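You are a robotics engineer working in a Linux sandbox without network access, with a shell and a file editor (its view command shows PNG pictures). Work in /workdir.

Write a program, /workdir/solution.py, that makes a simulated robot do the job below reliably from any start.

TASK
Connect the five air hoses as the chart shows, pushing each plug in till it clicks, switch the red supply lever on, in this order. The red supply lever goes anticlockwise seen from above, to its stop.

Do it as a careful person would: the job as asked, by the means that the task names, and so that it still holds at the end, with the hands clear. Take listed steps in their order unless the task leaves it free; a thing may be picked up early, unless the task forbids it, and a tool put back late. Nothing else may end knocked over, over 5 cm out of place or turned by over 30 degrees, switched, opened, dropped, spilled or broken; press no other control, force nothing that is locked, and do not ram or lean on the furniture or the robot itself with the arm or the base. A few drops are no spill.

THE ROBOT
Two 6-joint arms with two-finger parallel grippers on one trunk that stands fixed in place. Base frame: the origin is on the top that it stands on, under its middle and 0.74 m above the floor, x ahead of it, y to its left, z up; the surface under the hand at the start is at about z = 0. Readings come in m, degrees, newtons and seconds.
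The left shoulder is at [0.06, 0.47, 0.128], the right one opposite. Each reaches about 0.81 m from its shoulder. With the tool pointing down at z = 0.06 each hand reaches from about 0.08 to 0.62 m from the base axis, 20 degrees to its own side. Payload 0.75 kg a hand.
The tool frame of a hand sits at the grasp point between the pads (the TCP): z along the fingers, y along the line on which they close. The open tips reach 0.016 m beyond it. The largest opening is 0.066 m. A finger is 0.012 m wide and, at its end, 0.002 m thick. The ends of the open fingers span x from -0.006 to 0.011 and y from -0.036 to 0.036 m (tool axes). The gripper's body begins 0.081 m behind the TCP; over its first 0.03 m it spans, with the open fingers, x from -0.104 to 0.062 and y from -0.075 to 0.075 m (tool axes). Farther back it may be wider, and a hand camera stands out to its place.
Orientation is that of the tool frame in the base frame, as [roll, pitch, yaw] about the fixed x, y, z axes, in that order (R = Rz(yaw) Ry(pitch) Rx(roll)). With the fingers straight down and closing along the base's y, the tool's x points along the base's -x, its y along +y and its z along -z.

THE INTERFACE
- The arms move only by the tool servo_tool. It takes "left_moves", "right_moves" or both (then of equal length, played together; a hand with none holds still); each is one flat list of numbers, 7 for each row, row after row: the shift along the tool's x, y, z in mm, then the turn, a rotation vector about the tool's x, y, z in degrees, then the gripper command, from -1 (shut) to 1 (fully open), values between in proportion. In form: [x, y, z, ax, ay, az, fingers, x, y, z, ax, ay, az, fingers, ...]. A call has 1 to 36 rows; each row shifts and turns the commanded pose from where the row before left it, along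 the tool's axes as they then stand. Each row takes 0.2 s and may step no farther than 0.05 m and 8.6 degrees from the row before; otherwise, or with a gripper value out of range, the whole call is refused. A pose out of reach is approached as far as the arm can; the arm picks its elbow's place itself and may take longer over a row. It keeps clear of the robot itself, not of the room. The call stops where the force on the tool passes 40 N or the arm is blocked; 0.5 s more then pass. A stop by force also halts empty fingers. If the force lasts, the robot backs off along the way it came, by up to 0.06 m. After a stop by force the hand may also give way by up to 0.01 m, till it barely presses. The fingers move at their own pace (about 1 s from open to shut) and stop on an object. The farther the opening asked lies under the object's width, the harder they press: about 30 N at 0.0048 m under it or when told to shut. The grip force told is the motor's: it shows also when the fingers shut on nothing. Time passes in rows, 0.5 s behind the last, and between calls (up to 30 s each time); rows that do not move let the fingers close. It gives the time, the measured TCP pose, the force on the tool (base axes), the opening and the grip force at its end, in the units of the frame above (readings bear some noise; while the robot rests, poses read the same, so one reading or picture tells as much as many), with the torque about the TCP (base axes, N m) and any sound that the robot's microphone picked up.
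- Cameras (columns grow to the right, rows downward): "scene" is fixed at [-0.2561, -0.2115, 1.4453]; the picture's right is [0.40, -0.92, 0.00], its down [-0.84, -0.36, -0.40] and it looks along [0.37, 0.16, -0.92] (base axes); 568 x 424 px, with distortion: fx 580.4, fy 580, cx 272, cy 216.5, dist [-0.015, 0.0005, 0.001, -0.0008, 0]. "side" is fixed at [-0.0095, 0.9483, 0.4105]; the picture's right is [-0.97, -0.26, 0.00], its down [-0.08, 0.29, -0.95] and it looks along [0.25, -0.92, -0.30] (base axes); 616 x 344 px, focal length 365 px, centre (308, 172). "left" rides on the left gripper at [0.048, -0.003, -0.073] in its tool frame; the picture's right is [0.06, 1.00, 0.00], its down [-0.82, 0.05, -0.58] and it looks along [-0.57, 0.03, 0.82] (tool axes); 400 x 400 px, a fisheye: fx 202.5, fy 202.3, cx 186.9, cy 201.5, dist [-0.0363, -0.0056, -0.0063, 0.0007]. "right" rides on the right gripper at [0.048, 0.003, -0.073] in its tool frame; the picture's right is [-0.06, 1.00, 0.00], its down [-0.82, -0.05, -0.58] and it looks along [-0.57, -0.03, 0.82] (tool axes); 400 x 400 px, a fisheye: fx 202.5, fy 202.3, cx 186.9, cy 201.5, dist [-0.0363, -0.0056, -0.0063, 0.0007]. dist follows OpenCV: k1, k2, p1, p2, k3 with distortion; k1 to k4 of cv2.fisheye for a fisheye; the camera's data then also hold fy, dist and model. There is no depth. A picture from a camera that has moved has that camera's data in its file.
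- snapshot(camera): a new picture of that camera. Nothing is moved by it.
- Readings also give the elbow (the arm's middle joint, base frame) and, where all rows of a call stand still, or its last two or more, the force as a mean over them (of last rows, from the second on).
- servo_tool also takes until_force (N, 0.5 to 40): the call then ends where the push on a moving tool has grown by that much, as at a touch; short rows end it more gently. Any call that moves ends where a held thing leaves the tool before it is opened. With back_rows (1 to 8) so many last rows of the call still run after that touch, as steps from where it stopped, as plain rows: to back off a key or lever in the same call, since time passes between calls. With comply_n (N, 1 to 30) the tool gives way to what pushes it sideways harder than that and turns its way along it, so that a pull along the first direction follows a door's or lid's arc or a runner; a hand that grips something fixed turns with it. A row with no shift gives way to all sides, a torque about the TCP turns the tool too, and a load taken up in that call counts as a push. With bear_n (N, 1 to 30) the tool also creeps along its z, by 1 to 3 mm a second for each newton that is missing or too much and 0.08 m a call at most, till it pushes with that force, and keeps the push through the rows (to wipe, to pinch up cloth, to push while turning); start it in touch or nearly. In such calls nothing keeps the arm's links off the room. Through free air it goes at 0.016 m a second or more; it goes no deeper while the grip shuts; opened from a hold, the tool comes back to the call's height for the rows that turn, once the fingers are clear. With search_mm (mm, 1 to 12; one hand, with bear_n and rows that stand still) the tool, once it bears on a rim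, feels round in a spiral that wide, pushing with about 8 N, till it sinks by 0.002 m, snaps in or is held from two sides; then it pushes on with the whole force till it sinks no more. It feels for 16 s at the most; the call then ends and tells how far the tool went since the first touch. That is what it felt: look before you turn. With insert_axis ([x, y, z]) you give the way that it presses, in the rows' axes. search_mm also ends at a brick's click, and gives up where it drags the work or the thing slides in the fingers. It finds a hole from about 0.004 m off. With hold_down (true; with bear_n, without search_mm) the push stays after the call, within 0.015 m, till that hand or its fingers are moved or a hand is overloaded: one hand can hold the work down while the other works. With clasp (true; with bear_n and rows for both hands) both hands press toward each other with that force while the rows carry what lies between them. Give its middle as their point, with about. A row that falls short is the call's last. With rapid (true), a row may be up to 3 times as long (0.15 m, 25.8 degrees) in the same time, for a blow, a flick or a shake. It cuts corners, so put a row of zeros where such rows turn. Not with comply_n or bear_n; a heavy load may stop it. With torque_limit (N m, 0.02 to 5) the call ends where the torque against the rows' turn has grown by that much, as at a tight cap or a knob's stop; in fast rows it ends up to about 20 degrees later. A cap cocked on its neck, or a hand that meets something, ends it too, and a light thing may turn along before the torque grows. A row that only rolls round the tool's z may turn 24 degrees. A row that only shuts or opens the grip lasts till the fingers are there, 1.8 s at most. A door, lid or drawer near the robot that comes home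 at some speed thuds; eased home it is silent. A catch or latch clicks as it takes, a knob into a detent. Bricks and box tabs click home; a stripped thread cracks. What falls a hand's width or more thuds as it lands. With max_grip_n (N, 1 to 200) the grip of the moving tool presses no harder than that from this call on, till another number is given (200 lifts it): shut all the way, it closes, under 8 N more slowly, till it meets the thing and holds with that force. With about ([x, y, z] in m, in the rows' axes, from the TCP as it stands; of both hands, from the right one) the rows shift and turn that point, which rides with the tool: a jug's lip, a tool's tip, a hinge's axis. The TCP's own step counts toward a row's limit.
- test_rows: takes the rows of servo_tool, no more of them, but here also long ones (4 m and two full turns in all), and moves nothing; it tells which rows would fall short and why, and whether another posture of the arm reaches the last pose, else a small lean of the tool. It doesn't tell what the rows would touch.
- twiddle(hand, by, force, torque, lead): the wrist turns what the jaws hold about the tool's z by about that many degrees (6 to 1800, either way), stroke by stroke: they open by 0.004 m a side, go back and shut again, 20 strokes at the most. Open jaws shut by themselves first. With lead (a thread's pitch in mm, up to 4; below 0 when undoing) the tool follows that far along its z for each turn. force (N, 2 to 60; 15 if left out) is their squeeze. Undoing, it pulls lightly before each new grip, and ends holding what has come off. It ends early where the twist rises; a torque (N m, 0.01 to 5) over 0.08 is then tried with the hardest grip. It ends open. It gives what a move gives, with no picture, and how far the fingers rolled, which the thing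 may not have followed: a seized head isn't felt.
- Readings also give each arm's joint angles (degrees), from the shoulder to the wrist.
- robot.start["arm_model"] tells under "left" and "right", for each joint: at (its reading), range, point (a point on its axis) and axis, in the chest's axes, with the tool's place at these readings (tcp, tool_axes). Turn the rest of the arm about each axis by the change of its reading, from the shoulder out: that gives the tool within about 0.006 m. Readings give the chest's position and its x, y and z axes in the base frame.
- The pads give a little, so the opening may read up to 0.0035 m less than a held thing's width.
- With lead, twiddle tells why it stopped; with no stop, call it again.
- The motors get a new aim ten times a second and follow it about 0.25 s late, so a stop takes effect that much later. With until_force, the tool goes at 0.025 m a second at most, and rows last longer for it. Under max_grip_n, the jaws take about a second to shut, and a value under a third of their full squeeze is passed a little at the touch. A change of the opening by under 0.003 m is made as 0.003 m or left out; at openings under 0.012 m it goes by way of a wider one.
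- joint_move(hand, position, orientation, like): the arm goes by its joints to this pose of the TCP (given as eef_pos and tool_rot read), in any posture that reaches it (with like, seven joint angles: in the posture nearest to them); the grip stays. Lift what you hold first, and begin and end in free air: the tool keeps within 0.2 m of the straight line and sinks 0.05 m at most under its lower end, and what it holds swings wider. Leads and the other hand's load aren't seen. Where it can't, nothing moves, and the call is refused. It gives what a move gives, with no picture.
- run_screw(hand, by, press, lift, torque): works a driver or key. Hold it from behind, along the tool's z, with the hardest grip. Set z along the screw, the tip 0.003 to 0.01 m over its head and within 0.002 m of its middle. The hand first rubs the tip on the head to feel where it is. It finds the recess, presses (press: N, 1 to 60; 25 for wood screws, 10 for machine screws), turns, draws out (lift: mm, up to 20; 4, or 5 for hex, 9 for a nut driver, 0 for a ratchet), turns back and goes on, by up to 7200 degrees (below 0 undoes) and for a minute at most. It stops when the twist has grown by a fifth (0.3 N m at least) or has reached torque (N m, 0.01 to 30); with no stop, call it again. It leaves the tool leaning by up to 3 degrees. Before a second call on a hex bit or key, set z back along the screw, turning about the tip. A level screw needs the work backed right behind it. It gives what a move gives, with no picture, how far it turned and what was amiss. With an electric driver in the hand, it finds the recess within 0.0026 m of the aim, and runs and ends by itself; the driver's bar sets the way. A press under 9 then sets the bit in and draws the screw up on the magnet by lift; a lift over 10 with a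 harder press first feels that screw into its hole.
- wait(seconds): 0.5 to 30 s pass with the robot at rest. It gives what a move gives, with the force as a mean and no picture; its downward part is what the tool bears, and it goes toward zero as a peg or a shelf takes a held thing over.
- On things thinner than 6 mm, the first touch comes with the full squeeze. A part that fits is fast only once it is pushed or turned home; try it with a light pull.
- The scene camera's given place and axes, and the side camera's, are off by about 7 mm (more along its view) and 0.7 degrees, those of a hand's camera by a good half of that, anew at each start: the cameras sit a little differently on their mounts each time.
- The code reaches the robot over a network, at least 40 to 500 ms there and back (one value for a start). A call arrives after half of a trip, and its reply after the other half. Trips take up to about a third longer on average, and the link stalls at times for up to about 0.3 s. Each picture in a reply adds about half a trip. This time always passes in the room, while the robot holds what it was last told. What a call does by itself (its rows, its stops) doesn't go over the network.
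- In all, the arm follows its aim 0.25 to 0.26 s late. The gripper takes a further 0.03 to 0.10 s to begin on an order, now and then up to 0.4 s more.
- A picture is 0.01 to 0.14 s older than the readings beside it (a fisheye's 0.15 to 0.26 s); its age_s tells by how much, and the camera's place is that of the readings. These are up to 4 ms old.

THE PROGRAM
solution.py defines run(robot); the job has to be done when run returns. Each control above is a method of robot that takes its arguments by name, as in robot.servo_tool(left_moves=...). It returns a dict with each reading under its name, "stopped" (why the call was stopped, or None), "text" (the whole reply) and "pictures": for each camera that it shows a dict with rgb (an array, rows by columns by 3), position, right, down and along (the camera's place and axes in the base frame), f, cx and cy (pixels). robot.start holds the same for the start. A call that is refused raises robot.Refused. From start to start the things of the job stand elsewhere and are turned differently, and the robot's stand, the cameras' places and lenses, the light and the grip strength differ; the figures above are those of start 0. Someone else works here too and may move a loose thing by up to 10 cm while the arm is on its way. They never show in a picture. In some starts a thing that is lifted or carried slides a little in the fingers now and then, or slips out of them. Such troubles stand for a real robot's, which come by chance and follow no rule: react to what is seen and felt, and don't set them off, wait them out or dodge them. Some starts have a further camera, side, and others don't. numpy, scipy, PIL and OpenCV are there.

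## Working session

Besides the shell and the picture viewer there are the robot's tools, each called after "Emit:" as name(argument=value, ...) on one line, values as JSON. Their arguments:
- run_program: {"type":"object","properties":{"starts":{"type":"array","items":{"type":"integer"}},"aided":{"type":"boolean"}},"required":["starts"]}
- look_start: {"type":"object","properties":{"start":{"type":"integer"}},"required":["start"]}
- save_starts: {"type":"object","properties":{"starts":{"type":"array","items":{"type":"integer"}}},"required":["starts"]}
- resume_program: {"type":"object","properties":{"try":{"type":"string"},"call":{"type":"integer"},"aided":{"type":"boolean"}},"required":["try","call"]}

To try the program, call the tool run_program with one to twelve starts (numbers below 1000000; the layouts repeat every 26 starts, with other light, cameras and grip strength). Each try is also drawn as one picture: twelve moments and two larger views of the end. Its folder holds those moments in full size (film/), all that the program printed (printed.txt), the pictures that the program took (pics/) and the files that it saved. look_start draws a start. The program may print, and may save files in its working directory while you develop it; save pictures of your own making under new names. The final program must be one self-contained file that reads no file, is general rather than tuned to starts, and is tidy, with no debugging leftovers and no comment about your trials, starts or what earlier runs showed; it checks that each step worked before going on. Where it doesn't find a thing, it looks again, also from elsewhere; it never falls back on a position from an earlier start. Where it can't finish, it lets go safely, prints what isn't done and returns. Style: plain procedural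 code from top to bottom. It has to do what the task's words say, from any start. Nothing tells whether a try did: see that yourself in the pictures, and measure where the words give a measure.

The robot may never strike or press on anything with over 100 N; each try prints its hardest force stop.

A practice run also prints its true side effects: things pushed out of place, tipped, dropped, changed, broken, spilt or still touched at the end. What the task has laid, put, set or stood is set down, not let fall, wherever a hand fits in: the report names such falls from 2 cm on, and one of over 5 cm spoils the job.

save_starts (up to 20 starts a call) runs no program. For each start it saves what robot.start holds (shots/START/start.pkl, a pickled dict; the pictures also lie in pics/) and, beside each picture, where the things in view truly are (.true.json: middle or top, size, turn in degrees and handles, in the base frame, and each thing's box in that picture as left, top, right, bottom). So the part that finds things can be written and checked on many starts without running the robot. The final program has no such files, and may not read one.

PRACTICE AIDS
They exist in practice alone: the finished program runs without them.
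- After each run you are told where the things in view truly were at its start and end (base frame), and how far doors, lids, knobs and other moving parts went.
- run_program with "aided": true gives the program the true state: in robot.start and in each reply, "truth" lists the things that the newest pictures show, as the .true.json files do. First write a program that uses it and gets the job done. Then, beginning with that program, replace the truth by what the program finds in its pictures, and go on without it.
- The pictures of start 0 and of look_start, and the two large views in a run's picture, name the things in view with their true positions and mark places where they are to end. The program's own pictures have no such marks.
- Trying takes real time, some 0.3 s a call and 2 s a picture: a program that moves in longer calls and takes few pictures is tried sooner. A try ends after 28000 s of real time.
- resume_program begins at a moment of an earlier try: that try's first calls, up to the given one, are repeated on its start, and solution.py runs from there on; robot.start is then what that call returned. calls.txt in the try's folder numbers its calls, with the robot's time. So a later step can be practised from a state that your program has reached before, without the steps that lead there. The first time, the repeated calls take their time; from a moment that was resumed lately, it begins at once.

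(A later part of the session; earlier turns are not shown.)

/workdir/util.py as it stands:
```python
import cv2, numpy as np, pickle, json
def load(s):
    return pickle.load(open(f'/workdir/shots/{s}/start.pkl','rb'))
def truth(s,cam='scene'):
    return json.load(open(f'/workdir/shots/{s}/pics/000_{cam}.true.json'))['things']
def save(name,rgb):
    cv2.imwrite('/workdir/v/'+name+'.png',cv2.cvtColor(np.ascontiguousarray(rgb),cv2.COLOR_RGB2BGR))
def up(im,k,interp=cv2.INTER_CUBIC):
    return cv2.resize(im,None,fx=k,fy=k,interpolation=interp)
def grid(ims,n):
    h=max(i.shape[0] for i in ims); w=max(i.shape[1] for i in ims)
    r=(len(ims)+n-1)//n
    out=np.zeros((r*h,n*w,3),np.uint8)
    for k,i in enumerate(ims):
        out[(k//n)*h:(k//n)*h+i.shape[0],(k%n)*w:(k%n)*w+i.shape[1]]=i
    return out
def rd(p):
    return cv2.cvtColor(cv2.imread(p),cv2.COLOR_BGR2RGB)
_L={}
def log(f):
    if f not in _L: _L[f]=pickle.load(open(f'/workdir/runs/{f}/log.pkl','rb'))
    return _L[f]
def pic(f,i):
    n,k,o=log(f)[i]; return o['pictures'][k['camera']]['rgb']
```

Emit:
run_program(starts=[0,3,5,12], aided=true)

```text
start 0: the program ran to its end; ended at 1583 s after 896 calls; force stops 0; side effects: none; picture: runs/012_start0/film.png
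truly, at the start (base frame, m): green air hose middle [0.302, 0.149, 0.003]; green hose plug middle [0.281, 0.33, 0.008], turned 100.0 degrees; green hose plug middle [0.316, -0.033, 0.008], turned -90.0 degrees; blue air hose middle [0.259, -0.111, 0.007]; blue hose plug middle [0.277, 0.071, 0.008], turned 177.0 degrees; blue hose plug middle [0.215, -0.289, 0.008], turned -14.0 degrees; yellow air hose middle [0.125, 0.202, 0.003]; yellow hose plug middle [0.167, 0.38, 0.008], turned 33.0 degrees; yellow hose plug middle [0.083, 0.023, 0.008], turned 47.0 degrees; red air hose middle [0.266, 0.301, 0.003]; red hose plug middle [0.271, 0.484, 0.008], turned 57.0 degrees; red hose plug middle [0.261, 0.119, 0.008], turned 42.0 degrees; black air hose middle [0.265, -0.135, 0.003]; black hose plug middle [0.25, 0.046, 0.008], turned 128.0 degrees; black hose plug middle [0.284, -0.315, 0.008], turned 79.0 degrees; red supply lever middle [0.419, 0.155, 0.09], turned to 0.0 degrees (shut 0.0, open 90.0)
truly, at the end (base frame, m): green air hose middle [0.263, 0.235, 0.024]; green hose plug middle [0.362, 0.264, 0.045], turned 70.0 degrees; green hose plug middle [0.362, 0.194, 0.045], turned -52.0 degrees; blue air hose middle [0.191, 0.17, 0.019]; blue hose plug middle [0.362, 0.144, 0.045], turned 90.0 degrees; blue hose plug middle [0.021, 0.229, 0.008], turned -113.0 degrees; yellow air hose middle [0.284, 0.194, 0.034]; yellow hose plug middle [0.362, 0.309, 0.045], turned 90.0 degrees; yellow hose plug middle [0.362, 0.074, 0.045], turned 83.0 degrees; red air hose middle [0.266, -0.072, 0.025]; red hose plug middle [0.362, -0.019, 0.045], turned 88.0 degrees; red hose plug middle [0.362, -0.139, 0.045], turned 91.0 degrees; black air hose middle [0.273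, -0.155, 0.033]; black hose plug middle [0.362, -0.066, 0.045], turned 90.0 degrees; black hose plug middle [0.362, -0.253, 0.045], turned 89.0 degrees; red supply lever middle [0.419, 0.155, 0.09], turned to 0.0 degrees (shut 0.0, open 90.0)
truly, parts that move: red supply lever turns from 0 (shut) to 90 (open) degrees: 0 at the start, 0 to 0 on the way, 0 at the end
seated 9 notseated 11 stops 13 | Not done: not connected: blue hose to MAIN 1; the supply lever is left off | cpu 98 wall 2413 calls 897

start 3: the program ran to its end; ended at 1556 s after 749 calls; force stops 2, the hardest at 48 N; side effects: none; picture: runs/012_start3/film.png
truly, at the start (base frame, m): green air hose middle [0.271, 0.136, 0.003]; green hose plug middle [0.253, 0.318, 0.008], turned 107.0 degrees; green hose plug middle [0.28, -0.046, 0.008], turned 48.0 degrees; blue air hose middle [0.285, -0.288, 0.003]; blue hose plug middle [0.261, -0.106, 0.008], turned 75.0 degrees; blue hose plug middle [0.31, -0.469, 0.008], turned 45.0 degrees; yellow air hose middle [0.133, 0.109, 0.003]; yellow hose plug middle [0.113, 0.289, 0.008], turned 140.0 degrees; yellow hose plug middle [0.202, -0.058, 0.008], turned -156.0 degrees; red air hose middle [0.274, 0.296, 0.003]; red hose plug middle [0.256, 0.478, 0.008], turned 62.0 degrees; red hose plug middle [0.291, 0.114, 0.008], turned 41.0 degrees; black air hose middle [0.146, -0.182, 0.009]; black hose plug middle [0.223, -0.02, 0.009], turned 58.0 degrees; black hose plug middle [0.108, -0.36, 0.008], turned -3.0 degrees; red supply lever middle [0.369, 0.105, 0.09], turned to 0.0 degrees (shut 0.0, open 90.0)
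truly, at the end (base frame, m): green air hose middle [0.215, 0.175, 0.025]; green hose plug middle [0.312, 0.214, 0.045], turned 107.0 degrees; green hose plug middle [0.312, 0.144, 0.045], turned -89.0 degrees; blue air hose middle [0.187, -0.001, 0.017]; blue hose plug middle [0.312, 0.094, 0.045], turned 125.0 degrees; blue hose plug middle [0.182, -0.138, 0.009], turned 56.0 degrees; yellow air hose middle [0.151, 0.211, 0.019]; yellow hose plug middle [0.311, 0.259, 0.045], turned 94.0 degrees; yellow hose plug middle [0.079, 0.099, 0.008], turned 28.0 degrees; red air hose middle [0.145, 0.158, 0.007]; red hose plug middle [0.209, 0.311, 0.008], turned -18.0 degrees; red hose plug middle [0.199, 0.012, 0.009], turned -140.0 degrees; black air hose middle [0.185, -0.198, 0.015]; black hose plug middle [0.111, -0.035, 0.008], turned -158.0 degrees; black hose plug middle [0.312, -0.303, 0.045], turned 87.0 degrees; red supply lever middle [0.369, 0.105, 0.09], turned to 0.0 degrees (shut 0.0, open 90.0)
truly, parts that move: red supply lever turns from 0 (shut) to 90 (open) degrees: 0 at the start, 0 to 0 on the way, 0 at the end
seated 5 notseated 10 stops 5 | Not done: not connected: blue hose to MAIN 1, yellow hose to MAIN 14, red hose to MAIN 4, red hose to CYLINDER A, black hose to MAIN 2; the supply lev | cpu 102 wall 2365 calls 750

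start 5: the program ran to its end; ended at 1147 s after 631 calls; force stops 0; side effects: none; picture: runs/012_start5/film.png
truly, at the start (base frame, m): green air hose middle [0.303, 0.268, 0.003]; green hose plug middle [0.281, 0.45, 0.008], turned 136.0 degrees; green hose plug middle [0.324, 0.087, 0.008], turned 135.0 degrees; blue air hose middle [0.122, -0.114, 0.003]; blue hose plug middle [0.123, 0.069, 0.008], turned 66.0 degrees; blue hose plug middle [0.12, -0.297, 0.008], turned 36.0 degrees; yellow air hose middle [0.166, 0.13, 0.003]; yellow hose plug middle [0.182, 0.312, 0.008], turned 41.0 degrees; yellow hose plug middle [0.15, -0.052, 0.008], turned 55.0 degrees; red air hose middle [0.301, 0.184, 0.004]; red hose plug middle [0.305, 0.367, 0.008], turned 90.0 degrees; red hose plug middle [0.297, 0.001, 0.008], turned 46.0 degrees; black air hose middle [0.324, -0.205, 0.003]; black hose plug middle [0.341, -0.023, 0.008], turned 90.0 degrees; black hose plug middle [0.306, -0.387, 0.008], turned 32.0 degrees; red supply lever middle [0.419, 0.155, 0.09], turned to 0.0 degrees (shut 0.0, open 90.0)
truly, at the end (base frame, m): green air hose middle [0.27, 0.216, 0.023]; green hose plug middle [0.362, 0.264, 0.045], turned 89.0 degrees; green hose plug middle [0.362, 0.194, 0.045], turned 50.0 degrees; blue air hose middle [0.264, 0.085, 0.029]; blue hose plug middle [0.362, 0.144, 0.045], turned 50.0 degrees; blue hose plug middle [0.362, 0.027, 0.045], turned 79.0 degrees; yellow air hose middle [0.285, 0.194, 0.031]; yellow hose plug middle [0.362, 0.309, 0.045], turned 125.0 degrees; yellow hose plug middle [0.362, 0.074, 0.045], turned 51.0 degrees; red air hose middle [0.289, -0.043, 0.034]; red hose plug middle [0.362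, -0.019, 0.045], turned -90.0 degrees; red hose plug middle [0.362, -0.139, 0.045], turned 80.0 degrees; black air hose middle [0.274, -0.154, 0.025]; black hose plug middle [0.362, -0.066, 0.045], turned -91.0 degrees; black hose plug middle [0.362, -0.253, 0.045], turned 159.0 degrees; red supply lever middle [0.433, 0.169, 0.09], turned to 90.0 degrees (shut 0.0, open 90.0)
truly, parts that move: red supply lever turns from 0 (shut) to 90 (open) degrees: 0 at the start, 0 to 90 on the way, 90 at the end
seated 10 notseated 3 stops 5 | All five hoses are connected and the supply is on. | cpu 63 wall 1734 calls 632

start 12: the program ran to its end; ended at 1529 s after 803 calls; force stops 1, the hardest at 40 N; side effects: none; picture: runs/012_start12/film.png
truly, at the start (base frame, m): green air hose middle [0.218, 0.233, 0.003]; green hose plug middle [0.235, 0.415, 0.008], turned 90.0 degrees; green hose plug middle [0.201, 0.051, 0.008], turned 32.0 degrees; blue air hose middle [0.184, -0.305, 0.003]; blue hose plug middle [0.185, -0.122, 0.008], turned 67.0 degrees; blue hose plug middle [0.183, -0.488, 0.008], turned 37.0 degrees; yellow air hose middle [0.2, 0.346, 0.003]; yellow hose plug middle [0.236, 0.525, 0.008], turned 35.0 degrees; yellow hose plug middle [0.163, 0.166, 0.008], turned 49.0 degrees; red air hose middle [0.041, 0.133, 0.003]; red hose plug middle [0.011, 0.313, 0.008], turned 69.0 degrees; red hose plug middle [0.07, -0.048, 0.008], turned 54.0 degrees; black air hose middle [0.125, -0.172, 0.003]; black hose plug middle [0.126, 0.011, 0.008], turned 95.0 degrees; black hose plug middle [0.124, -0.355, 0.008], turned 37.0 degrees; red supply lever middle [0.319, 0.155, 0.09], turned to 0.0 degrees (shut 0.0, open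 90.0)
truly, at the end (base frame, m): green air hose middle [0.163, 0.232, 0.026]; green hose plug middle [0.262, 0.264, 0.045], turned 54.0 degrees; green hose plug middle [0.262, 0.194, 0.045], turned 141.0 degrees; blue air hose middle [0.17, -0.165, 0.004]; blue hose plug middle [0.157, 0.01, 0.008], turned -59.0 degrees; blue hose plug middle [0.24, -0.326, 0.008], turned 175.0 degrees; yellow air hose middle [0.126, 0.072, 0.014]; yellow hose plug middle [0.119, 0.192, 0.008], turned -23.0 degrees; yellow hose plug middle [0.262, 0.074, 0.045], turned -24.0 degrees; red air hose middle [0.151, -0.118, 0.021]; red hose plug middle [0.139, -0.245, 0.01], turned 62.0 degrees; red hose plug middle [0.262, -0.019, 0.045], turned -89.0 degrees; black air hose middle [0.141, -0.192, 0.018]; black hose plug middle [0.138, -0.067, 0.009], turned 93.0 degrees; black hose plug middle [0.262, -0.253, 0.045], turned 54.0 degrees; red supply lever middle [0.319, 0.155, 0.09], turned to 0.0 degrees (shut 0.0, open 90.0)
truly, parts that move: red supply lever turns from 0 (shut) to 90 (open) degrees: 0 at the start, 0 to 0 on the way, 0 at the end
seated 5 notseated 8 stops 8 | Not done: not connected: blue hose to SUPPLY P2, blue hose to MAIN 1, yellow hose to START 2, red hose to CYLINDER A, black hose to MAIN 2; the supply | cpu 110 wall 2543 calls 804
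```

```bash
cd /workdir && cat > summ.py <<'EOF'
# compact story of a run: one line for each move
import sys,re
for f in sys.argv[1:]:
    print('==',f); L=open(f'/workdir/runs/{f}/dev.txt').read().splitlines(); cur=''; pics=[]; last=''; pre=''; presses=[]
    def flush_press():
        global cur,presses
        if presses:
            m=max(presses,key=lambda p:p[0]); cur+=' P(%dN,%.0f%s)'%(m[0],max(p[1] for p in presses),'!' if presses[-1][2] else ''); presses=[]
    for l in L:
        s=l.strip()
        if s.startswith('press'):
            g=re.match(r'press \S+ (\d+) \[\s*(\S+)',s); presses.append((int(g[1]),float(g[2]),'SNAP' in s)); continue
        if s.startswith('[pic'): last=s.split()[1]; continue
        if not s.startswith('STOPPED'): flush_press()
        if re.match(r'\d+ (left|right)',s):
            print(cur); s=re.sub(r'array|grasp |cost |\(|\)','',s); s=re.sub(r'\s+',' ',s); s=re.sub(r'\b0\.','.',s); s=re.sub(r'(\d)\. ',r'\1 ',s)
            cur=pre+'#'+last+' '+s.replace('left','L').replace('right','R'); pre=''
        elif s.startswith('look'): pre+='' if s.split()[1]=='3' else 'look'+s.split()[1]+' '
        elif s.startswith('closer'): pre+='(gone %s #%s) '%(s.split()[1],last) if s.endswith('None') else '+'
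        elif s.startswith('down'):
            g=re.search(r'gap (\S+).*?(width (\S+))? ?lifted (\S+)',s); cur+=(' w%s/%s'%(g[3],g[4]) if g and g[4]!='17.0' else '') if g else ' '+s[:60]
        elif s.startswith('held'):
            g=re.search(r'\] \[\s*(\S+)\s+(\S+)',s); cur+=' h#%s(%s)'%(last,'%.0f'%float(g[2]) if 'True' in s else 'UNSEEN')
        elif s.startswith('STOPPED'): cur+=' STOP<%s>'%' '.join(s.split()[3:8])
        elif s.startswith('NOT'): cur+=' FAIL'
        elif s.startswith('not seen'): cur+=' notseen#%s %s'%(last,s[9:])
        elif s.startswith('again'): cur+=' regrip'
        elif s.startswith(('Not done','All five','Traceback','lever now')): cur+='\n'+s[:100]
    print(cur)
EOF
python3 summ.py 012_start0 012_start5
```

```text
== 012_start0

+#49 87 L yellow [.165 .371] [65 12 10.] .038 1.6 -4.2 -> START 2 wNone/38.0
+#65 114 L green [ .319 -.024] [-89 . 10.] .038 .2 -3.7 -> SUPPLY P1 h#76(12) P(22N,15!)
look7 +#110 205 L red [.221 .137] [-117 . 10.] .038 1.3 -2.0 -> [ .177, -.03 ], -65
+#130 239 L yellow [.164 .37 ] [75 12 20.] .038 3.4 -2.4 -> START 2 down [ 0.4 -0.   7.6] gap 7.4 [ 1.  -2.1  1.9] width 12.9   
++#149 276 R black [ .289 -.305] [-92 . 10.] .038 .4 .6 -> CYLINDER B w16.8/16.8 h#160(10) P(8N,4) h#168(3) P(30N,10) regrip P(22N,15!)
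+#200 354 R black [.252 .036] [62 . 10.] .038 4.1 2.1 -> MAIN 2 w16.8/16.8 h#211(6) STOP<stopped in row 4 (right> P(22N,10) FAIL
+#235 418 R black [ .046 -.13 ] [134 . 10.] .038 .0 .0 -> MAIN 2 h#246(7) STOP<stopped in row 4 (right> P(22N,10) FAIL
+#269 483 R blue [ .211 -.279] [-90 . 10.] .038 .8 .8 -> MAIN 1 h#280(8) P(8N,4) h#287(10) STOP<stopped in row 5 (right> P(18N,11) FAIL
+#308 556 L blue [.263 .046] [87 . 10.] .038 .1 -.1 -> SUPPLY P2 h#319(8) P(22N,16!)
++#341 616 L yellow [.161 .372] [61 12 .] .038 6.6 .7 -> START 2 wNone/38.0
++#360 654 R black [ .073 -.157] [196 . 10.] .038 .5 3.5 -> MAIN 2 w16.8/16.8 h#371(8) STOP<stopped in row 4 (right> P(22N,11) FAIL
++#399 730 R blue [ .24 -.134] [-77 . 10.] .038 .6 -.4 -> MAIN 1 h#410(8) STOP<stopped in row 3 (right> P(22N,12) FAIL
+#433 788 L blue [ .275 -.087] [-36 . 20.] .038 .5 -1.5 -> MAIN 1 h#444(18) P(8N,1) h#452(17) P(8N,-0) h#460(17) P(8N,0) h#467(17) STOP<stopped in row 4 (left> P(22N,12) FAIL
+#489 889 L blue [.027 .224] [-196 . 10.] .038 .0 .0 -> MAIN 1 h#500(7) STOP<stopped in row 4 (left> P(22N,10) FAIL
+#523 956 R red [ .176 -.031] [-82 . 10.] .038 .1 .5 -> CYLINDER A h#534(8) STOP<stopped in row 3 (right> P(26N,11) FAIL
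+#558 1019 L green [.165 .185] [88 . 10.] .038 .2 -2.5 -> START 1 h#568(7) P(30N,17!)
+#589 1068 L red [.148 .131] [73 . 10.] .038 .4 .4 -> MAIN 4 h#600(7) STOP<stopped in row 3 (left> P(22N,16!)
+#618 1114 R red [ .289 -.131] [-39 . 10.] .038 .1 -.9 -> CYLINDER A w16.8/16.8 h#629(11) P(8N,8) h#638(9) STOP<stopped in row 3 (right> P(30N,10) FAIL
+#662 1187 L yellow [.088 .029] [-102 -12 10.] .038 3.0 1.0 -> [ .137, -.06 ], -93 w16.6/16.6
+#682 1221 L yellow [.15 .29] [93 . 10.] .038 .0 -2.4 -> START 2 h#692(11) P(8N,4) h#701(1) h#703(1) P(30N,12) regrip P(22N,16!)
+#735 1299 L yellow [.144 .067] [-111 . 10.] .038 .2 -.8 -> MAIN 14 h#746(11) STOP<stopped in row 3 (left> P(26N,11) FAIL
+#770 1361 L yellow [.099 .125] [-105 . 10.] .038 .3 .3 -> MAIN 14 w16.8/16.8 h#781(11) P(22N,15!)
+#799 1409 R red [ .166 -.241] [-87 . 10.] .038 .3 .9 -> CYLINDER A h#810(16) P(26N,16!)
+#830 1461 R black [ .037 -.18 ] [134 . 10.] .038 .0 2.0 -> MAIN 2 h#841(10) P(22N,16!)
+#860 1514 L blue [.023 .162] [-171 . 10.] .038 .1 1.1 -> MAIN 1 h#871(7) P(8N,2) h#879(5) STOP<stopped in row 4 (left> P(22N,10) FAIL
Not done: not connected: blue hose to MAIN 1; the supply lever is left off
== 012_start5

look7 +#67 133 L blue [.118 .064] [-91 . 10.] .038 1.2 -2.7 -> [.251, .27 ], 76
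+#87 170 R black [ .334 -.028] [ 86 -12 10.] .026 4.8 .1 -> MAIN 2 w16.6/16.6 h#98(7) P(22N,17!)
look5 ++#127 248 L yellow [.176 .307] [88 . 10.] .038 .3 -1.3 -> START 2 h#138(8) P(18N,16!)
look7 +#174 343 L green [.317 .097] [-85 . 10.] .026 4.1 1.2 -> SUPPLY P1 h#185(7) P(30N,12) regrip P(22N,17!)
look7 +#233 451 R black [ .288 -.339] [-67 . 10.] .038 .7 -.3 -> CYLINDER B h#244(9) P(30N,18!)
look6 +#278 537 R red [.291 .012] [-88 . .] .038 3.4 2.0 -> CYLINDER A h#289(-1) P(18N,16!)
look6 +#316 613 L blue [ .121 -.055] [-105 . 10.] .038 1.8 1.8 -> MAIN 1 h#327(9) STOP<stopped in row 4 (left> P(22N,15!)
+#346 662 L red [.27 .173] [85 . 10.] .026 3.7 1.7 -> MAIN 4 h#357(9) STOP<stopped in row 3 (left> P(22N,10) FAIL
+#383 727 L green [.282 .393] [69 . 10.] .038 1.0 -.0 -> START 1 h#394(7) P(8N,4) h#403(8) P(30N,9) regrip P(26N,16!)
+#436 808 L blue [.194 .15 ] [70 . 10.] .038 .6 -.4 -> SUPPLY P2 h#447(19) STOP<stopped in row 3 (left> P(30N,11) FAIL
+#473 873 R red [.189 .118] [135 -12 10.] .038 1.6 -7.0 -> MAIN 4 w14.7/14.7 FAIL
+#494 912 L yellow [.215 .071] [-90 . 10.] .038 .7 -1.3 -> MAIN 14 h#505(12) P(22N,15!)
++#529 977 R red [ .046 -.181] [231 . 10.] .038 2.8 2.8 -> MAIN 4 w14.7/14.7 h#541(9) P(8N,1) h#550(11) STOP<stopped in row 4 (right> P(22N,15!)
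+#567 1042 L blue [ .111 -.166] [ 16 -24 .] .038 4.7 -2.4 -> [.16, .25], 75 w14.9/14.9
+#588 1081 L blue [.162 .242] [90 . 10.] .038 .3 -1.0 -> SUPPLY P2 h#599(8) STOP<stopped in row 3 (left> P(30N,17!)
lever now 92.5
All five hoses are connected and the supply is on.
```

```bash
cd /workdir && grep -h STOPPED runs/012_*/dev.txt | cut -d' ' -f7- | sed 's/[0-9.]\+/N/g' | sort | uniq -c; python3 -c "
from util import *
L=log('012_start0')
for n,k,o in L:
    if o.get('stopped'): print(o['stopped']); print(o['text'][:700]); break
"; awk '/pic 211/,/NOT SEATED/' runs/012_start0/dev.txt | cut -c1-150;  awk '/pic 160/,/clicked/' runs/012_start0/dev.txt | cut -c1-150
```

```text
      1 -N   N] gap N [ N  -N  N] width N    STOPPED left N stopped in row N (left hand): the held thing left the tool; the commanded pose is now the measured o
     13 stopped in row N (left hand): the arm was blocked; the commanded pose is now the measured one
      1 stopped in row N (left hand): the force on the tool passed its limit at N N (the readings are from 
     14 stopped in row N (right hand): the arm was blocked; the commanded pose is now the measured one
      1 stopped in row N (right hand): the force on the tool passed its limit at N N (the readings are fro
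      1 stopped in row N (right hand): the force on the tool passed its limit at N N (the readings are from
stopped in row 3 (left hand): the held thing left the tool; the commanded pose is now the measured one
time: 249.1
left_eef_pos: [0.1724, 0.3602, 0.0525]
left_tool_rot: [167.2, 21.1, -112.1]
left_ft_force: [-0.5, -0.5, 0.9]
left_torque: [0.18, 0.05, 0.01]
left_gripper_width: 0.0
left_gripper_force: 23.1
left_joint angles: [56.4, -10.2, 0.0, 141.9, -10.0, 71.2, 131.8]
left_elbow: [0.063, 0.4651, 0.4341]
right_eef_pos: [0.2685, -0.2855, 0.2745]
right_tool_rot: [-177.1, -18.8, 178.7]
right_ft_force: [-1.7, -0.2, -0.7]
right_torque: [-0.03, -0.01, 0.03]
right_gripper_width: 0.066
right_gripper_force: 0.1
right_joint angles: [35.3, -4.4, 0.0, 88.4, 9.5, 112.8, 38.4]
right_elbow: [0.09, -0.449, 0.432]
left joints allow a turn about the tool's z of: [300.0, -40.0]
chest position: [-0.0001, 0.0, 0.12
   [pic 211 right]
   held True score 0.45 body 1.00 hose 0.80 [-4.7 -0.5 14.6] [ 0.4  6.  -4.4] TRUTH err [ 1.7  2.5 -1.7] pitch err 3.0
   mouth [-0.  -0.5  0. ]
   line [ 0.9 -0.2  1.3] [3.1 3.3 6.8]
   line [ 0.2 -0.2 -0.9] [3.9 3.1 7.9]
   line [-0.3  0.2  0. ] [4.  2.9 7.1]
   press 8.0 0 [ 3.8  0.2 -1. ] [ -8.9 -11.5   0.5] 16.8 
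   press 5.8 4 [ 5.3  0.1 -0.8] [-6.4 -2.6  1.6] 16.8 
   press 7.3 8 [ 6.   0.2 -0.8] [-14.5  -7.8  -1.6] 16.8 
   press 8.0 13 [10.2  0.2 -0.4] [-16.7  -5.1  -0.4] 16.8 
   press 12.2 18 [10.2  0.4 -0.4] [-24.2  -6.9   0.9] 16.8 
   STOPPED right 385.0 stopped in row 4 (right hand): the arm was blocked; the commanded pose is now the measured one
   press 12.2 22 [10.5 -0.1 -0.8] [-3.4 -5.9 -5.2] 16.8 
   NOT SEATED
   [pic 160 right]
   held True score 0.45 body 1.00 hose 0.60 [ 3.8 -0.1 10.1] [-0.2  9.9 10.7] TRUTH err [0.2 2.9 0.1] pitch err -0.5
   mouth [0.2 0.4 0.2]
   line [0.8 0.2 0.9] [3.5 2.7 3.8]
   line [-0.   0.1  0.5] [4.2 2.8 4.6]
   press 8.0 0 [ 3.2  1.1 -2.8] [-11.7  -6.2   2. ] 16.3 
   press 5.2 4 [ 3.2  1.1 -2.9] [-8.1 -0.9 -0.5] 16.1 
   press 5.2 8 [ 3.8  1.  -2.6] [-10.4   0.1  -1.2] 16.1 
   press 1.8 0 [ 4.   0.8 -2.7] [4.  3.5 1.2] 16.1 
   line [-1.2 -0.4  0.3] [4.2 2.8 4.6]
   [pic 168 right]
   held True score 0.47 body 1.00 hose 0.60 [ 3.8 -0.1 10.2] [-0.2  2.8 18. ] TRUTH err [0.5 2.2 1. ] pitch err 0.7
   mouth [0.2 0.5 0.2]
   line [-0.1 -0.1  0.9] [4.2 2.8 4.6]
   line [ 0.3 -0.4  0.1] [4.1 2.8 5.4]
   press 8.0 0 [ 3.7  0.8 -2.7] [-11.6  -6.4   1.4] 15.9 
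   press 5.7 4 [ 4.   1.  -2.7] [-9.2 -3.4 -1.2] 15.0 
   press 6.0 8 [ 6.9  0.6 -2.3] [-7.6  0.2 -3.5] 15.0 
   press 8.9 13 [ 8.   0.6 -2.3] [-17.6  -3.5  -2.5] 15.0 
   press 10.0 18 [ 8.3  0.8 -2.3] [-25.8  -4.8  -2.4] 15.0 
   press 10.3 22 [ 8.5  0.9 -2.3] [-27.4  -3.1  -2.9] 15.0 
   press 10.5 26 [ 9.   1.  -2.2] [-30.8  -2.2  -2.2] 14.7 
   press 11.0 30 [ 9.4  1.  -2.2] [-34.   -2.8  -3.7] 14.7 
   press 7.4 0 [ 9.7  0.3 -2.2] [ 1.7  0.7 -3.9] 14.7 
   press 6.4 0 [ 9.4  0.6 -2.2] [ 3.3  2.6 -1.2] 25.8 
   [pic 183 right]
   again score 0.43 body 1.00 hose 0.70 [ 3.5 -0.3 13.1] [-0.1 -5.6 28.3] TRUTH err [ 1.   2.4 -0.7] pitch err 6.6
   press 8.0 0 [ 9.6  0.3 -0.9] [-1.5 -1.2  0. ] 15.0 
   press 11.6 4 [ 9.6  0.5 -0.8] [-11.5  -5.1  -0.2] 15.0 
   press 11.6 8 [ 9.8  0.6 -0.8] [-16.1  -5.4   0.7] 15.0 
   press 11.8 13 [10.5  0.5 -0.9] [-20.6  -4.6   0.6] 15.0 
   press 12.5 18 [11.   0.6 -0.9] [-20.4  -2.2  -0.6] 15.0 
   press 13.0 22 [15.3  0.4 -0.2] [-24.1   0.4  -0.1] 14.7 SNAP
   press 13.3 0 [15.4 -0.1 -0.3] [-2.5 -2.3 -0.3] 14.7 SNAP
The black hose has clicked into CYLINDER B
```

```bash
cd /workdir && ls && wc -l src/*.py && cat src/10_head.py
```

```text
R.pkl
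ba.py
build.py
cal.pkl
cam.py
core.py
dev.py
devhelp.py
edge.py
edge2.py
exp.py
held.pkl
held2.pkl
j0.pkl
j12.pkl
j3.pkl
j5.pkl
kin.py
lib0.py
m1.pkl
obs.pkl
pics
pics.py
replay.py
rp.py
runs
sets
shots
solution.py
src
src_old
start0
summ.py
t1.py
t10.py
t11.py
t12.py
t13.py
t14.py
t15.py
t16.py
t17.py
t18.py
t19.py
t2.py
t20.py
t21.py
t22.py
t3.py
t4.py
t5.py
t6.py
t7.py
t8.py
t9.py
util.py
v
  345 src/10_head.py
  328 src/20_vision.py
  146 src/30_calib.py
  239 src/40_plan.py
  361 src/50_act.py
   58 src/60_lever.py
   39 src/70_main.py
 1516 total
"""Connect five air hoses as the chart shows, then switch the supply lever on.

Each hand first calibrates its joints and its camera on the ports, the plugs and its own
fingertips. Then, plug by plug: look, pick the plug from above, bring its stem onto the port's
axis by the hand camera, and push straight until it clicks. The lever comes last.
Lengths are in metres and angles in degrees; poses are true ones in the base frame.
"""
from itertools import permutations, product
from types import SimpleNamespace as Record

import cv2
import numpy as np
from scipy.optimize import least_squares, minimize
from scipy.spatial.transform import Rotation

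HANDS = ('left', 'right')
SIDE = {'left': 1, 'right': -1}

# Hue and saturation of the coloured hoses against the grey bench.
TINTS = {'green': (135, 0.53), 'blue': (218, 0.68), 'yellow': (45, 0.75), 'red': (1, 0.69)}
COLOURS = ('green', 'blue', 'yellow', 'red', 'black')

# The rail, measured from the point under the lever's pivot: x away from the robot, y to its left.
PORT_NAMES = ('START 2', 'START 1', 'SUPPLY P1', 'SUPPLY P2', 'MAIN 14', 'MAIN 1', 'MAIN 4', 'MAIN 2',
              'CYLINDER A', 'CYLINDER B')
PORT_X, PORT_Z = -0.052, 0.045
PORT_Y = (0.1400, 0.0950, 0.0255, -0.0240, -0.0945, -0.1405, -0.1865, -0.2325, -0.3060, -0.4205)
PORT_DEPTH = 0.0156
MAIN_VALVE = ((-0.042, -0.256, 0.016), (0.018, -0.072, 0.074))
RAIL_BOXES = (((-0.047, -0.545, 0.0), (0.030, 0.230, 0.015)),
              ((-0.042, -0.490, 0.0), (0.020, 0.165, 0.075)),
              ((-0.052, -0.431, 0.035), (-0.040, 0.150, 0.055)),
              ((-0.010, -0.046, 0.070), (0.010, 0.010, 0.099)),
              ((-0.020, 0.103, 0.070), (0.010, 0.133, 0.085)))
LEVER_Z, LEVER_LENGTH = 0.091, 0.044

# A plug, along its axis from the middle of its hexagonal body.
BODY_HALF, BODY_RADIUS, LYING_Z = 0.0125, 0.009, 0.008
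STEM_TIP, STEM_RADIUS, COLLAR_END, COLLAR_RADIUS = 0.0281, 0.0029, -0.0205, 0.0043
HOSE_LENGTH, BEND_RADIUS = 0.31, 0.03

# The room, and the heights at which the hands move.
WALL_Y, LANE_X, LOOP_X = -0.572, PORT_X - 0.20, PORT_X - 0.15
TIP_GAP, CARRY_Z, HOVER_Z, CRUISE_Z = 0.002, 0.058, 0.075, 0.15
LOOKOUT_PITCH = -18
BENCH_CORNER, LITTER_STEP = np.array([-0.1, -0.7]), 0.003
UP = np.array([0.0, 0.0, 1.0])

# The hand, in the tool frame.
FULL_OPENING, FINGER_TIP_Z = 0.066, 0.016
FINGER_CORNERS = np.array([[0.009, -0.033, 0.016], [0.009, 0.033, 0.016]])
FINGER_ENDS = np.array([[x, y, FINGER_TIP_Z] for x in (-0.004, 0.009) for y in (-0.0102, 0.0102)])
GRIP_X = 0.002
JOINTS = [0, 1, 3, 4, 5, 6]
JOINT_STIFFNESS = np.array([70.0, 300.0, 330.0, 78.0, 130.0, 10.0])
UPPER_ARM, FOREARM, ELBOW_OFFSET, WRIST_TO_TCP = 0.306, 0.3, 11.2, 0.2
MAX_STRETCH, MAX_WRIST_TURN = 0.578, 167


class Unfinished(Exception):
    """The job cannot be carried on."""


# ---------------------------------------------------------------- geometry

def unit(v):
    return v / np.linalg.norm(v, axis=-1, keepdims=True)


def wrapped(angle):
    return (angle + 180) % 360 - 180


def heading(yaw):
    return np.array([np.cos(np.radians(yaw)), np.sin(np.radians(yaw)), 0.0])


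def bearing(v):
    return np.degrees(np.arctan2(v[1], v[0]))


def turn(vector):
    """Rotation matrix of a rotation vector given in radians."""
    return cv2.Rodrigues(np.asarray(vector, float))[0]


def turn_vector(matrix):
    return Rotation.from_matrix(matrix).as_rotvec()


def attitude(yaw, lean=0.0, pitch=0.0):
    """Axes whose x has this heading, rolled about x by lean and raised by pitch."""
    yaw, lean, pitch = np.radians([yaw, lean, pitch])
    return turn([0, 0, yaw]) @ turn([lean, 0, 0]) @ turn([0, -pitch, 0])


def tool_axes(angles):
    """The tool pointing down, its camera looking along the heading."""
    return attitude(*angles) * [-1, 1, -1]


def from_rail(rail, points):
    return np.asarray(points) @ attitude(rail[2]).T + [rail[0], rail[1], 0]


def to_rail(rail, points):
    return (np.asarray(points) - [rail[0], rail[1], 0]) @ attitude(rail[2])


def port_place(rail, port):
    return from_rail(rail, [PORT_X, PORT_Y[port], PORT_Z])


def corners(box):
    return np.array([[box[i][0], box[j][1], box[k][2]] for i in (0, 1) for j in (0, 1) for k in (0, 1)])


def ring(x, radius, count=12, phase=0.0):
    """Points of a circle round the x axis."""
    a = np.radians(phase) + np.arange(count) * 2 * np.pi / count
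    return np.c_[np.full(count, x), radius * np.cos(a), radius * np.sin(a)]


# ---------------------------------------------------------------- cameras

def camera_axes(cam):
    return np.array([cam['right'], cam['down'], cam['along']])


def project(cam, points):
    local = (np.asarray(points, float) - cam['position']) @ camera_axes(cam).T
    x, y, z = local[..., 0], local[..., 1], local[..., 2]
    k, r = cam.get('dist', np.zeros(5)), np.hypot(x, y) + 1e-12
    if cam.get('model') == 'fisheye':
        t = np.arctan2(r, z)
        s = t * np.polyval([k[3], k[2], k[1], k[0], 1], t * t) / r
    else:
        t = r / np.maximum(z, 1e-3)
        s = t * np.polyval([k[4], k[1], k[0], 1], t * t) / r
    return np.stack([cam['f'] * x * s + cam['cx'], cam.get('fy', cam['f']) * y * s + cam['cy']], -1)


def pixels_per_metre(cam, point):
    return cam['f'] / np.linalg.norm(point - cam['position'])


def sample(cam, image, points):
    """The image's values where a grid of points is seen."""
    uv = project(cam, points).astype(np.float32)
    return cv2.remap(image, uv[..., 0], uv[..., 1], cv2.INTER_LINEAR)


def outline(cam, points):
    """Convex outline of these points in the picture."""
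    uv = project(cam, points)
    return uv[cv2.convexHull(uv.astype(np.float32), returnPoints=False)[:, 0]]


def outside(polygon, pixels):
    """How far the pixels lie outside a convex outline; negative inside."""
    along = unit(np.roll(polygon, -1, 0) - polygon + 1e-9)
    normals = np.c_[along[:, 1], -along[:, 0]]
    return (pixels @ normals.T - (polygon * normals).sum(1)).max(-1)


# ---------------------------------------------------------------- the arms

def forward(arm, q):
    """Place, axes and Jacobian of the tool at these joint angles (radians)."""
    axes, shift, joint_points, joint_axes = np.eye(3), np.zeros(3), [], []
    for axis, point, change in zip(arm.joint_axes, arm.joint_points, q - arm.model_q):
        joint_points.append(axes @ point + shift)
        joint_axes.append(axes @ axis)
        step = turn(axis * change)
        shift = axes @ (point - step @ point) + shift
        axes = axes @ step
    place = axes @ arm.model_place + shift
    jacobian = np.hstack([np.cross(joint_axes, place - np.array(joint_points)), joint_axes]).T
    return place, axes @ arm.model_axes, jacobian


def inverse(arm, place, axes, q):
    for _ in range(12):
        at, now, jacobian = forward(arm, q)
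        error = np.r_[place - at, turn_vector(axes @ now.T)]
        if np.abs(error).max() < 2e-5:
            break
        step = np.linalg.solve(jacobian.T @ jacobian + 1e-5 * np.eye(6), jacobian.T @ error)
        q = q + step / max(1.0, np.abs(step).max() / 0.5)
    return q


def wrist_of(arm, place, angles):
    return place - WRIST_TO_TCP * tool_axes(angles)[:, 2] - arm.shoulder


def elbow_at_wall(arm, wrist):
    """Whether the upper arm, which leans back when the arm folds, would come too near the wall."""
    stretch, azimuth = np.linalg.norm(wrist), np.radians(bearing(wrist))
    folded = np.arccos(np.clip((UPPER_ARM ** 2 + stretch ** 2 - FOREARM ** 2) / (2 * UPPER_ARM * stretch), -1, 1))
    forward_by = UPPER_ARM * np.sin(np.arccos(wrist[2] / stretch) - folded - np.radians(ELBOW_OFFSET)) - 0.02
    return arm.shoulder[1] + forward_by * np.sin(azimuth) - 0.025 * abs(np.cos(azimuth)) < WALL_Y


def reach_left(arm, place, angles):
    """How much farther the arm could stretch at this pose; below zero where it cannot get there."""
    wrist = wrist_of(arm, place, angles)
    if (abs(angles[0] - bearing(wrist)) > MAX_WRIST_TURN or abs(bearing(wrist)) > 140
            or np.hypot(*wrist[:2]) < 0.13 or elbow_at_wall(arm, wrist)):
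        return -1.0
    return MAX_STRETCH - np.linalg.norm(wrist)


def within_reach(arm, place, angles):
    """The place, shifted toward the shoulder or away from it as far as the arm needs."""
    wrist = wrist_of(arm, place, angles)
    outward, far = unit(wrist * [1, 1, 0]), np.hypot(*wrist[:2])
    shift = np.clip(far, 0.14, np.sqrt((MAX_STRETCH - 0.005) ** 2 - wrist[2] ** 2)) - far
    while outward[1] > 0 and elbow_at_wall(arm, wrist + shift * outward):
        shift += 0.005
    return place + shift * outward


def read_pose(reply, hand):
    axes = Rotation.from_euler('xyz', reply[hand + '_tool_rot'], degrees=True).as_matrix()
    return np.array(reply[hand + '_eef_pos']), axes


def take_readings(job, reply):
    job.reply = reply
    for arm in job.arms.values():
        rough = np.radians(reply[arm.hand + '_joint angles'])[JOINTS]
        arm.q = inverse(arm, *read_pose(reply, arm.hand), rough)
        arm.force = np.array(reply[arm.hand + '_ft_force'])
        arm.width = reply[arm.hand + '_gripper_width']


def make_arm(start, hand):
    """errors: joint offsets, then the camera's shift and turn on its mount."""
    model, chest, cam = start['arm_model'][hand], np.array(start['chest position']), start['pictures'][hand]
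    place, axes = read_pose(start, hand)
    model_axes = Rotation.from_matrix(np.array(model['tool_axes']).T).as_matrix()
    mount_axes = Rotation.from_matrix(camera_axes(cam) @ axes).as_matrix()
    return Record(hand=hand, side=SIDE[hand], model_q=np.radians(model['at'])[JOINTS],
                  joint_axes=unit(np.array(model['axis'])[JOINTS]),
                  joint_points=np.array(model['point'])[JOINTS] + chest,
                  shoulder=np.array(model['point'][1]) + chest,
                  model_place=np.array(model['tcp']) + chest, model_axes=model_axes,
                  mount_place=axes.T @ (cam['position'] - place), mount_axes=mount_axes,
                  errors=np.zeros(12), command=(place, axes), place=place, angles=np.zeros(3),
                  opening=FULL_OPENING, fingers=None, corner_pixels=None, adrift=False)


def tool_pose(arm):
    """Where the tool truly is, by the last readings."""
    return forward(arm, arm.q + arm.errors[:6])[:2]


def placed_camera(arm, cam, place, axes, errors):
    """The hand's camera as it truly stands on a tool with this pose."""
    right, down, along = turn(errors[9:]) @ arm.mount_axes @ axes.T
    position = place + axes @ (arm.mount_place + errors[6:9] @ arm.mount_axes)
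    return dict(cam, position=position, right=right, down=down, along=along, tool=(place, axes))


def true_camera(arm, cam, errors=None):
    errors = arm.errors if errors is None else errors
    return placed_camera(arm, cam, *forward(arm, cam['q'] + errors[:6])[:2], errors)


def snapshot(job, arm):
    cam = dict(job.robot.snapshot(camera=arm.hand)['pictures'][arm.hand], hand=arm.hand)
    axes = Rotation.from_matrix(camera_axes(cam).T @ arm.mount_axes).as_matrix()
    cam['q'] = inverse(arm, cam['position'] - axes @ arm.mount_place, axes, arm.q)
    cam['image'] = balanced(cam['rgb'])
    cam['soft'] = cv2.GaussianBlur(np.sqrt(cam['image']), (0, 0), 0.8)
    return true_camera(arm, cam)


def play(job, arm, poses, **options):
    """Run the hand through these commanded poses, one row each. Tells whether it got through."""
    grip = float(np.clip(2 * arm.opening / FULL_OPENING - 1, -1, 1))
    for first in range(0, len(poses), 36):
        rows = []
        for place, axes in poses[first:first + 36]:
            rows += [*(arm.command[1].T @ (place - arm.command[0]) * 1000),
                     *np.degrees(turn_vector(arm.command[1].T @ axes)), grip]
            arm.command = (place, axes)
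        rows = [round(float(value), 4) for value in rows]
        take_readings(job, job.robot.servo_tool(**{arm.hand + '_moves': rows}, **options))
        job.heard += str(job.reply.get('heard', ''))
        if job.reply['stopped']:
            print('   STOPPED', arm.hand, job.reply['time'], job.reply['stopped'][:100])  #dev
            arm.command, arm.adrift = read_pose(job.reply, arm.hand), True
            arm.place, arm.angles = tool_pose(arm)[0], measured_angles(arm)
            return False
    return True


def measured_angles(arm):
    axes = tool_pose(arm)[1] * [-1, 1, -1]
    yaw, lean, pitch = Rotation.from_matrix(axes).as_euler('ZXY', degrees=True)
    return np.array([arm.angles[0] + wrapped(yaw - arm.angles[0]), lean, -pitch])


def steps_between(start, end, step, degrees=8.0):
    """Commanded poses from one (excluded) to another, none farther than a row may go."""
    vector = turn_vector(end[1] @ start[1].T)
    count = int(np.ceil(max(np.linalg.norm(end[0] - start[0]) / step,
                            np.degrees(np.linalg.norm(vector)) / degrees, 1e-6)))
    return [(start[0] + (end[0] - start[0]) * t, turn(vector * t) @ start[1])
            for t in np.arange(1, count + 1) / count]


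def move(job, arm, *legs, rest=0, **options):
    """Take the tool along legs of (place, angles, metres a row), then keep still for rest rows."""
    poses, q = [arm.command], arm.q + arm.errors[:6]
    for place, angles, step in legs:
        place, angles = np.array(place, float), np.array(angles, float)
        count = int(np.ceil(max(np.linalg.norm(place - arm.place) / step,
                                np.linalg.norm(angles - arm.angles) / 7.5, 1e-6)))
        for t in np.arange(1, count + 1) / count:
            at, axes = arm.place + (place - arm.place) * t, tool_axes(arm.angles + (angles - arm.angles) * t)
            q = inverse(arm, at, axes, q)
            true, read = forward(arm, q), forward(arm, q - arm.errors[:6])
            poses += steps_between(poses[-1], (at + read[0] - true[0], read[1] @ true[1].T @ axes), 0.049, 8.5)
        arm.place, arm.angles = place, angles
    return play(job, arm, poses[1:] + poses[-1:] * rest, **options)


def set_fingers(job, arm, opening):
    arm.opening = opening
    play(job, arm, [arm.command])


def regain_command(job, arm):
    """Rows are relative, and a stop leaves their origin unknown: in free air, set it anew."""
    place, axes = arm.command
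    try:
        take_readings(job, job.robot.joint_move(
            hand=arm.hand, position=place.tolist(), like=list(job.reply[arm.hand + '_joint angles']),
            orientation=Rotation.from_matrix(axes).as_euler('xyz', degrees=True).tolist()))
        arm.adrift = bool(job.reply['stopped'])
    except job.robot.Refused as refusal:
        print('The', arm.hand, 'arm could not be set anew:', refusal)
```

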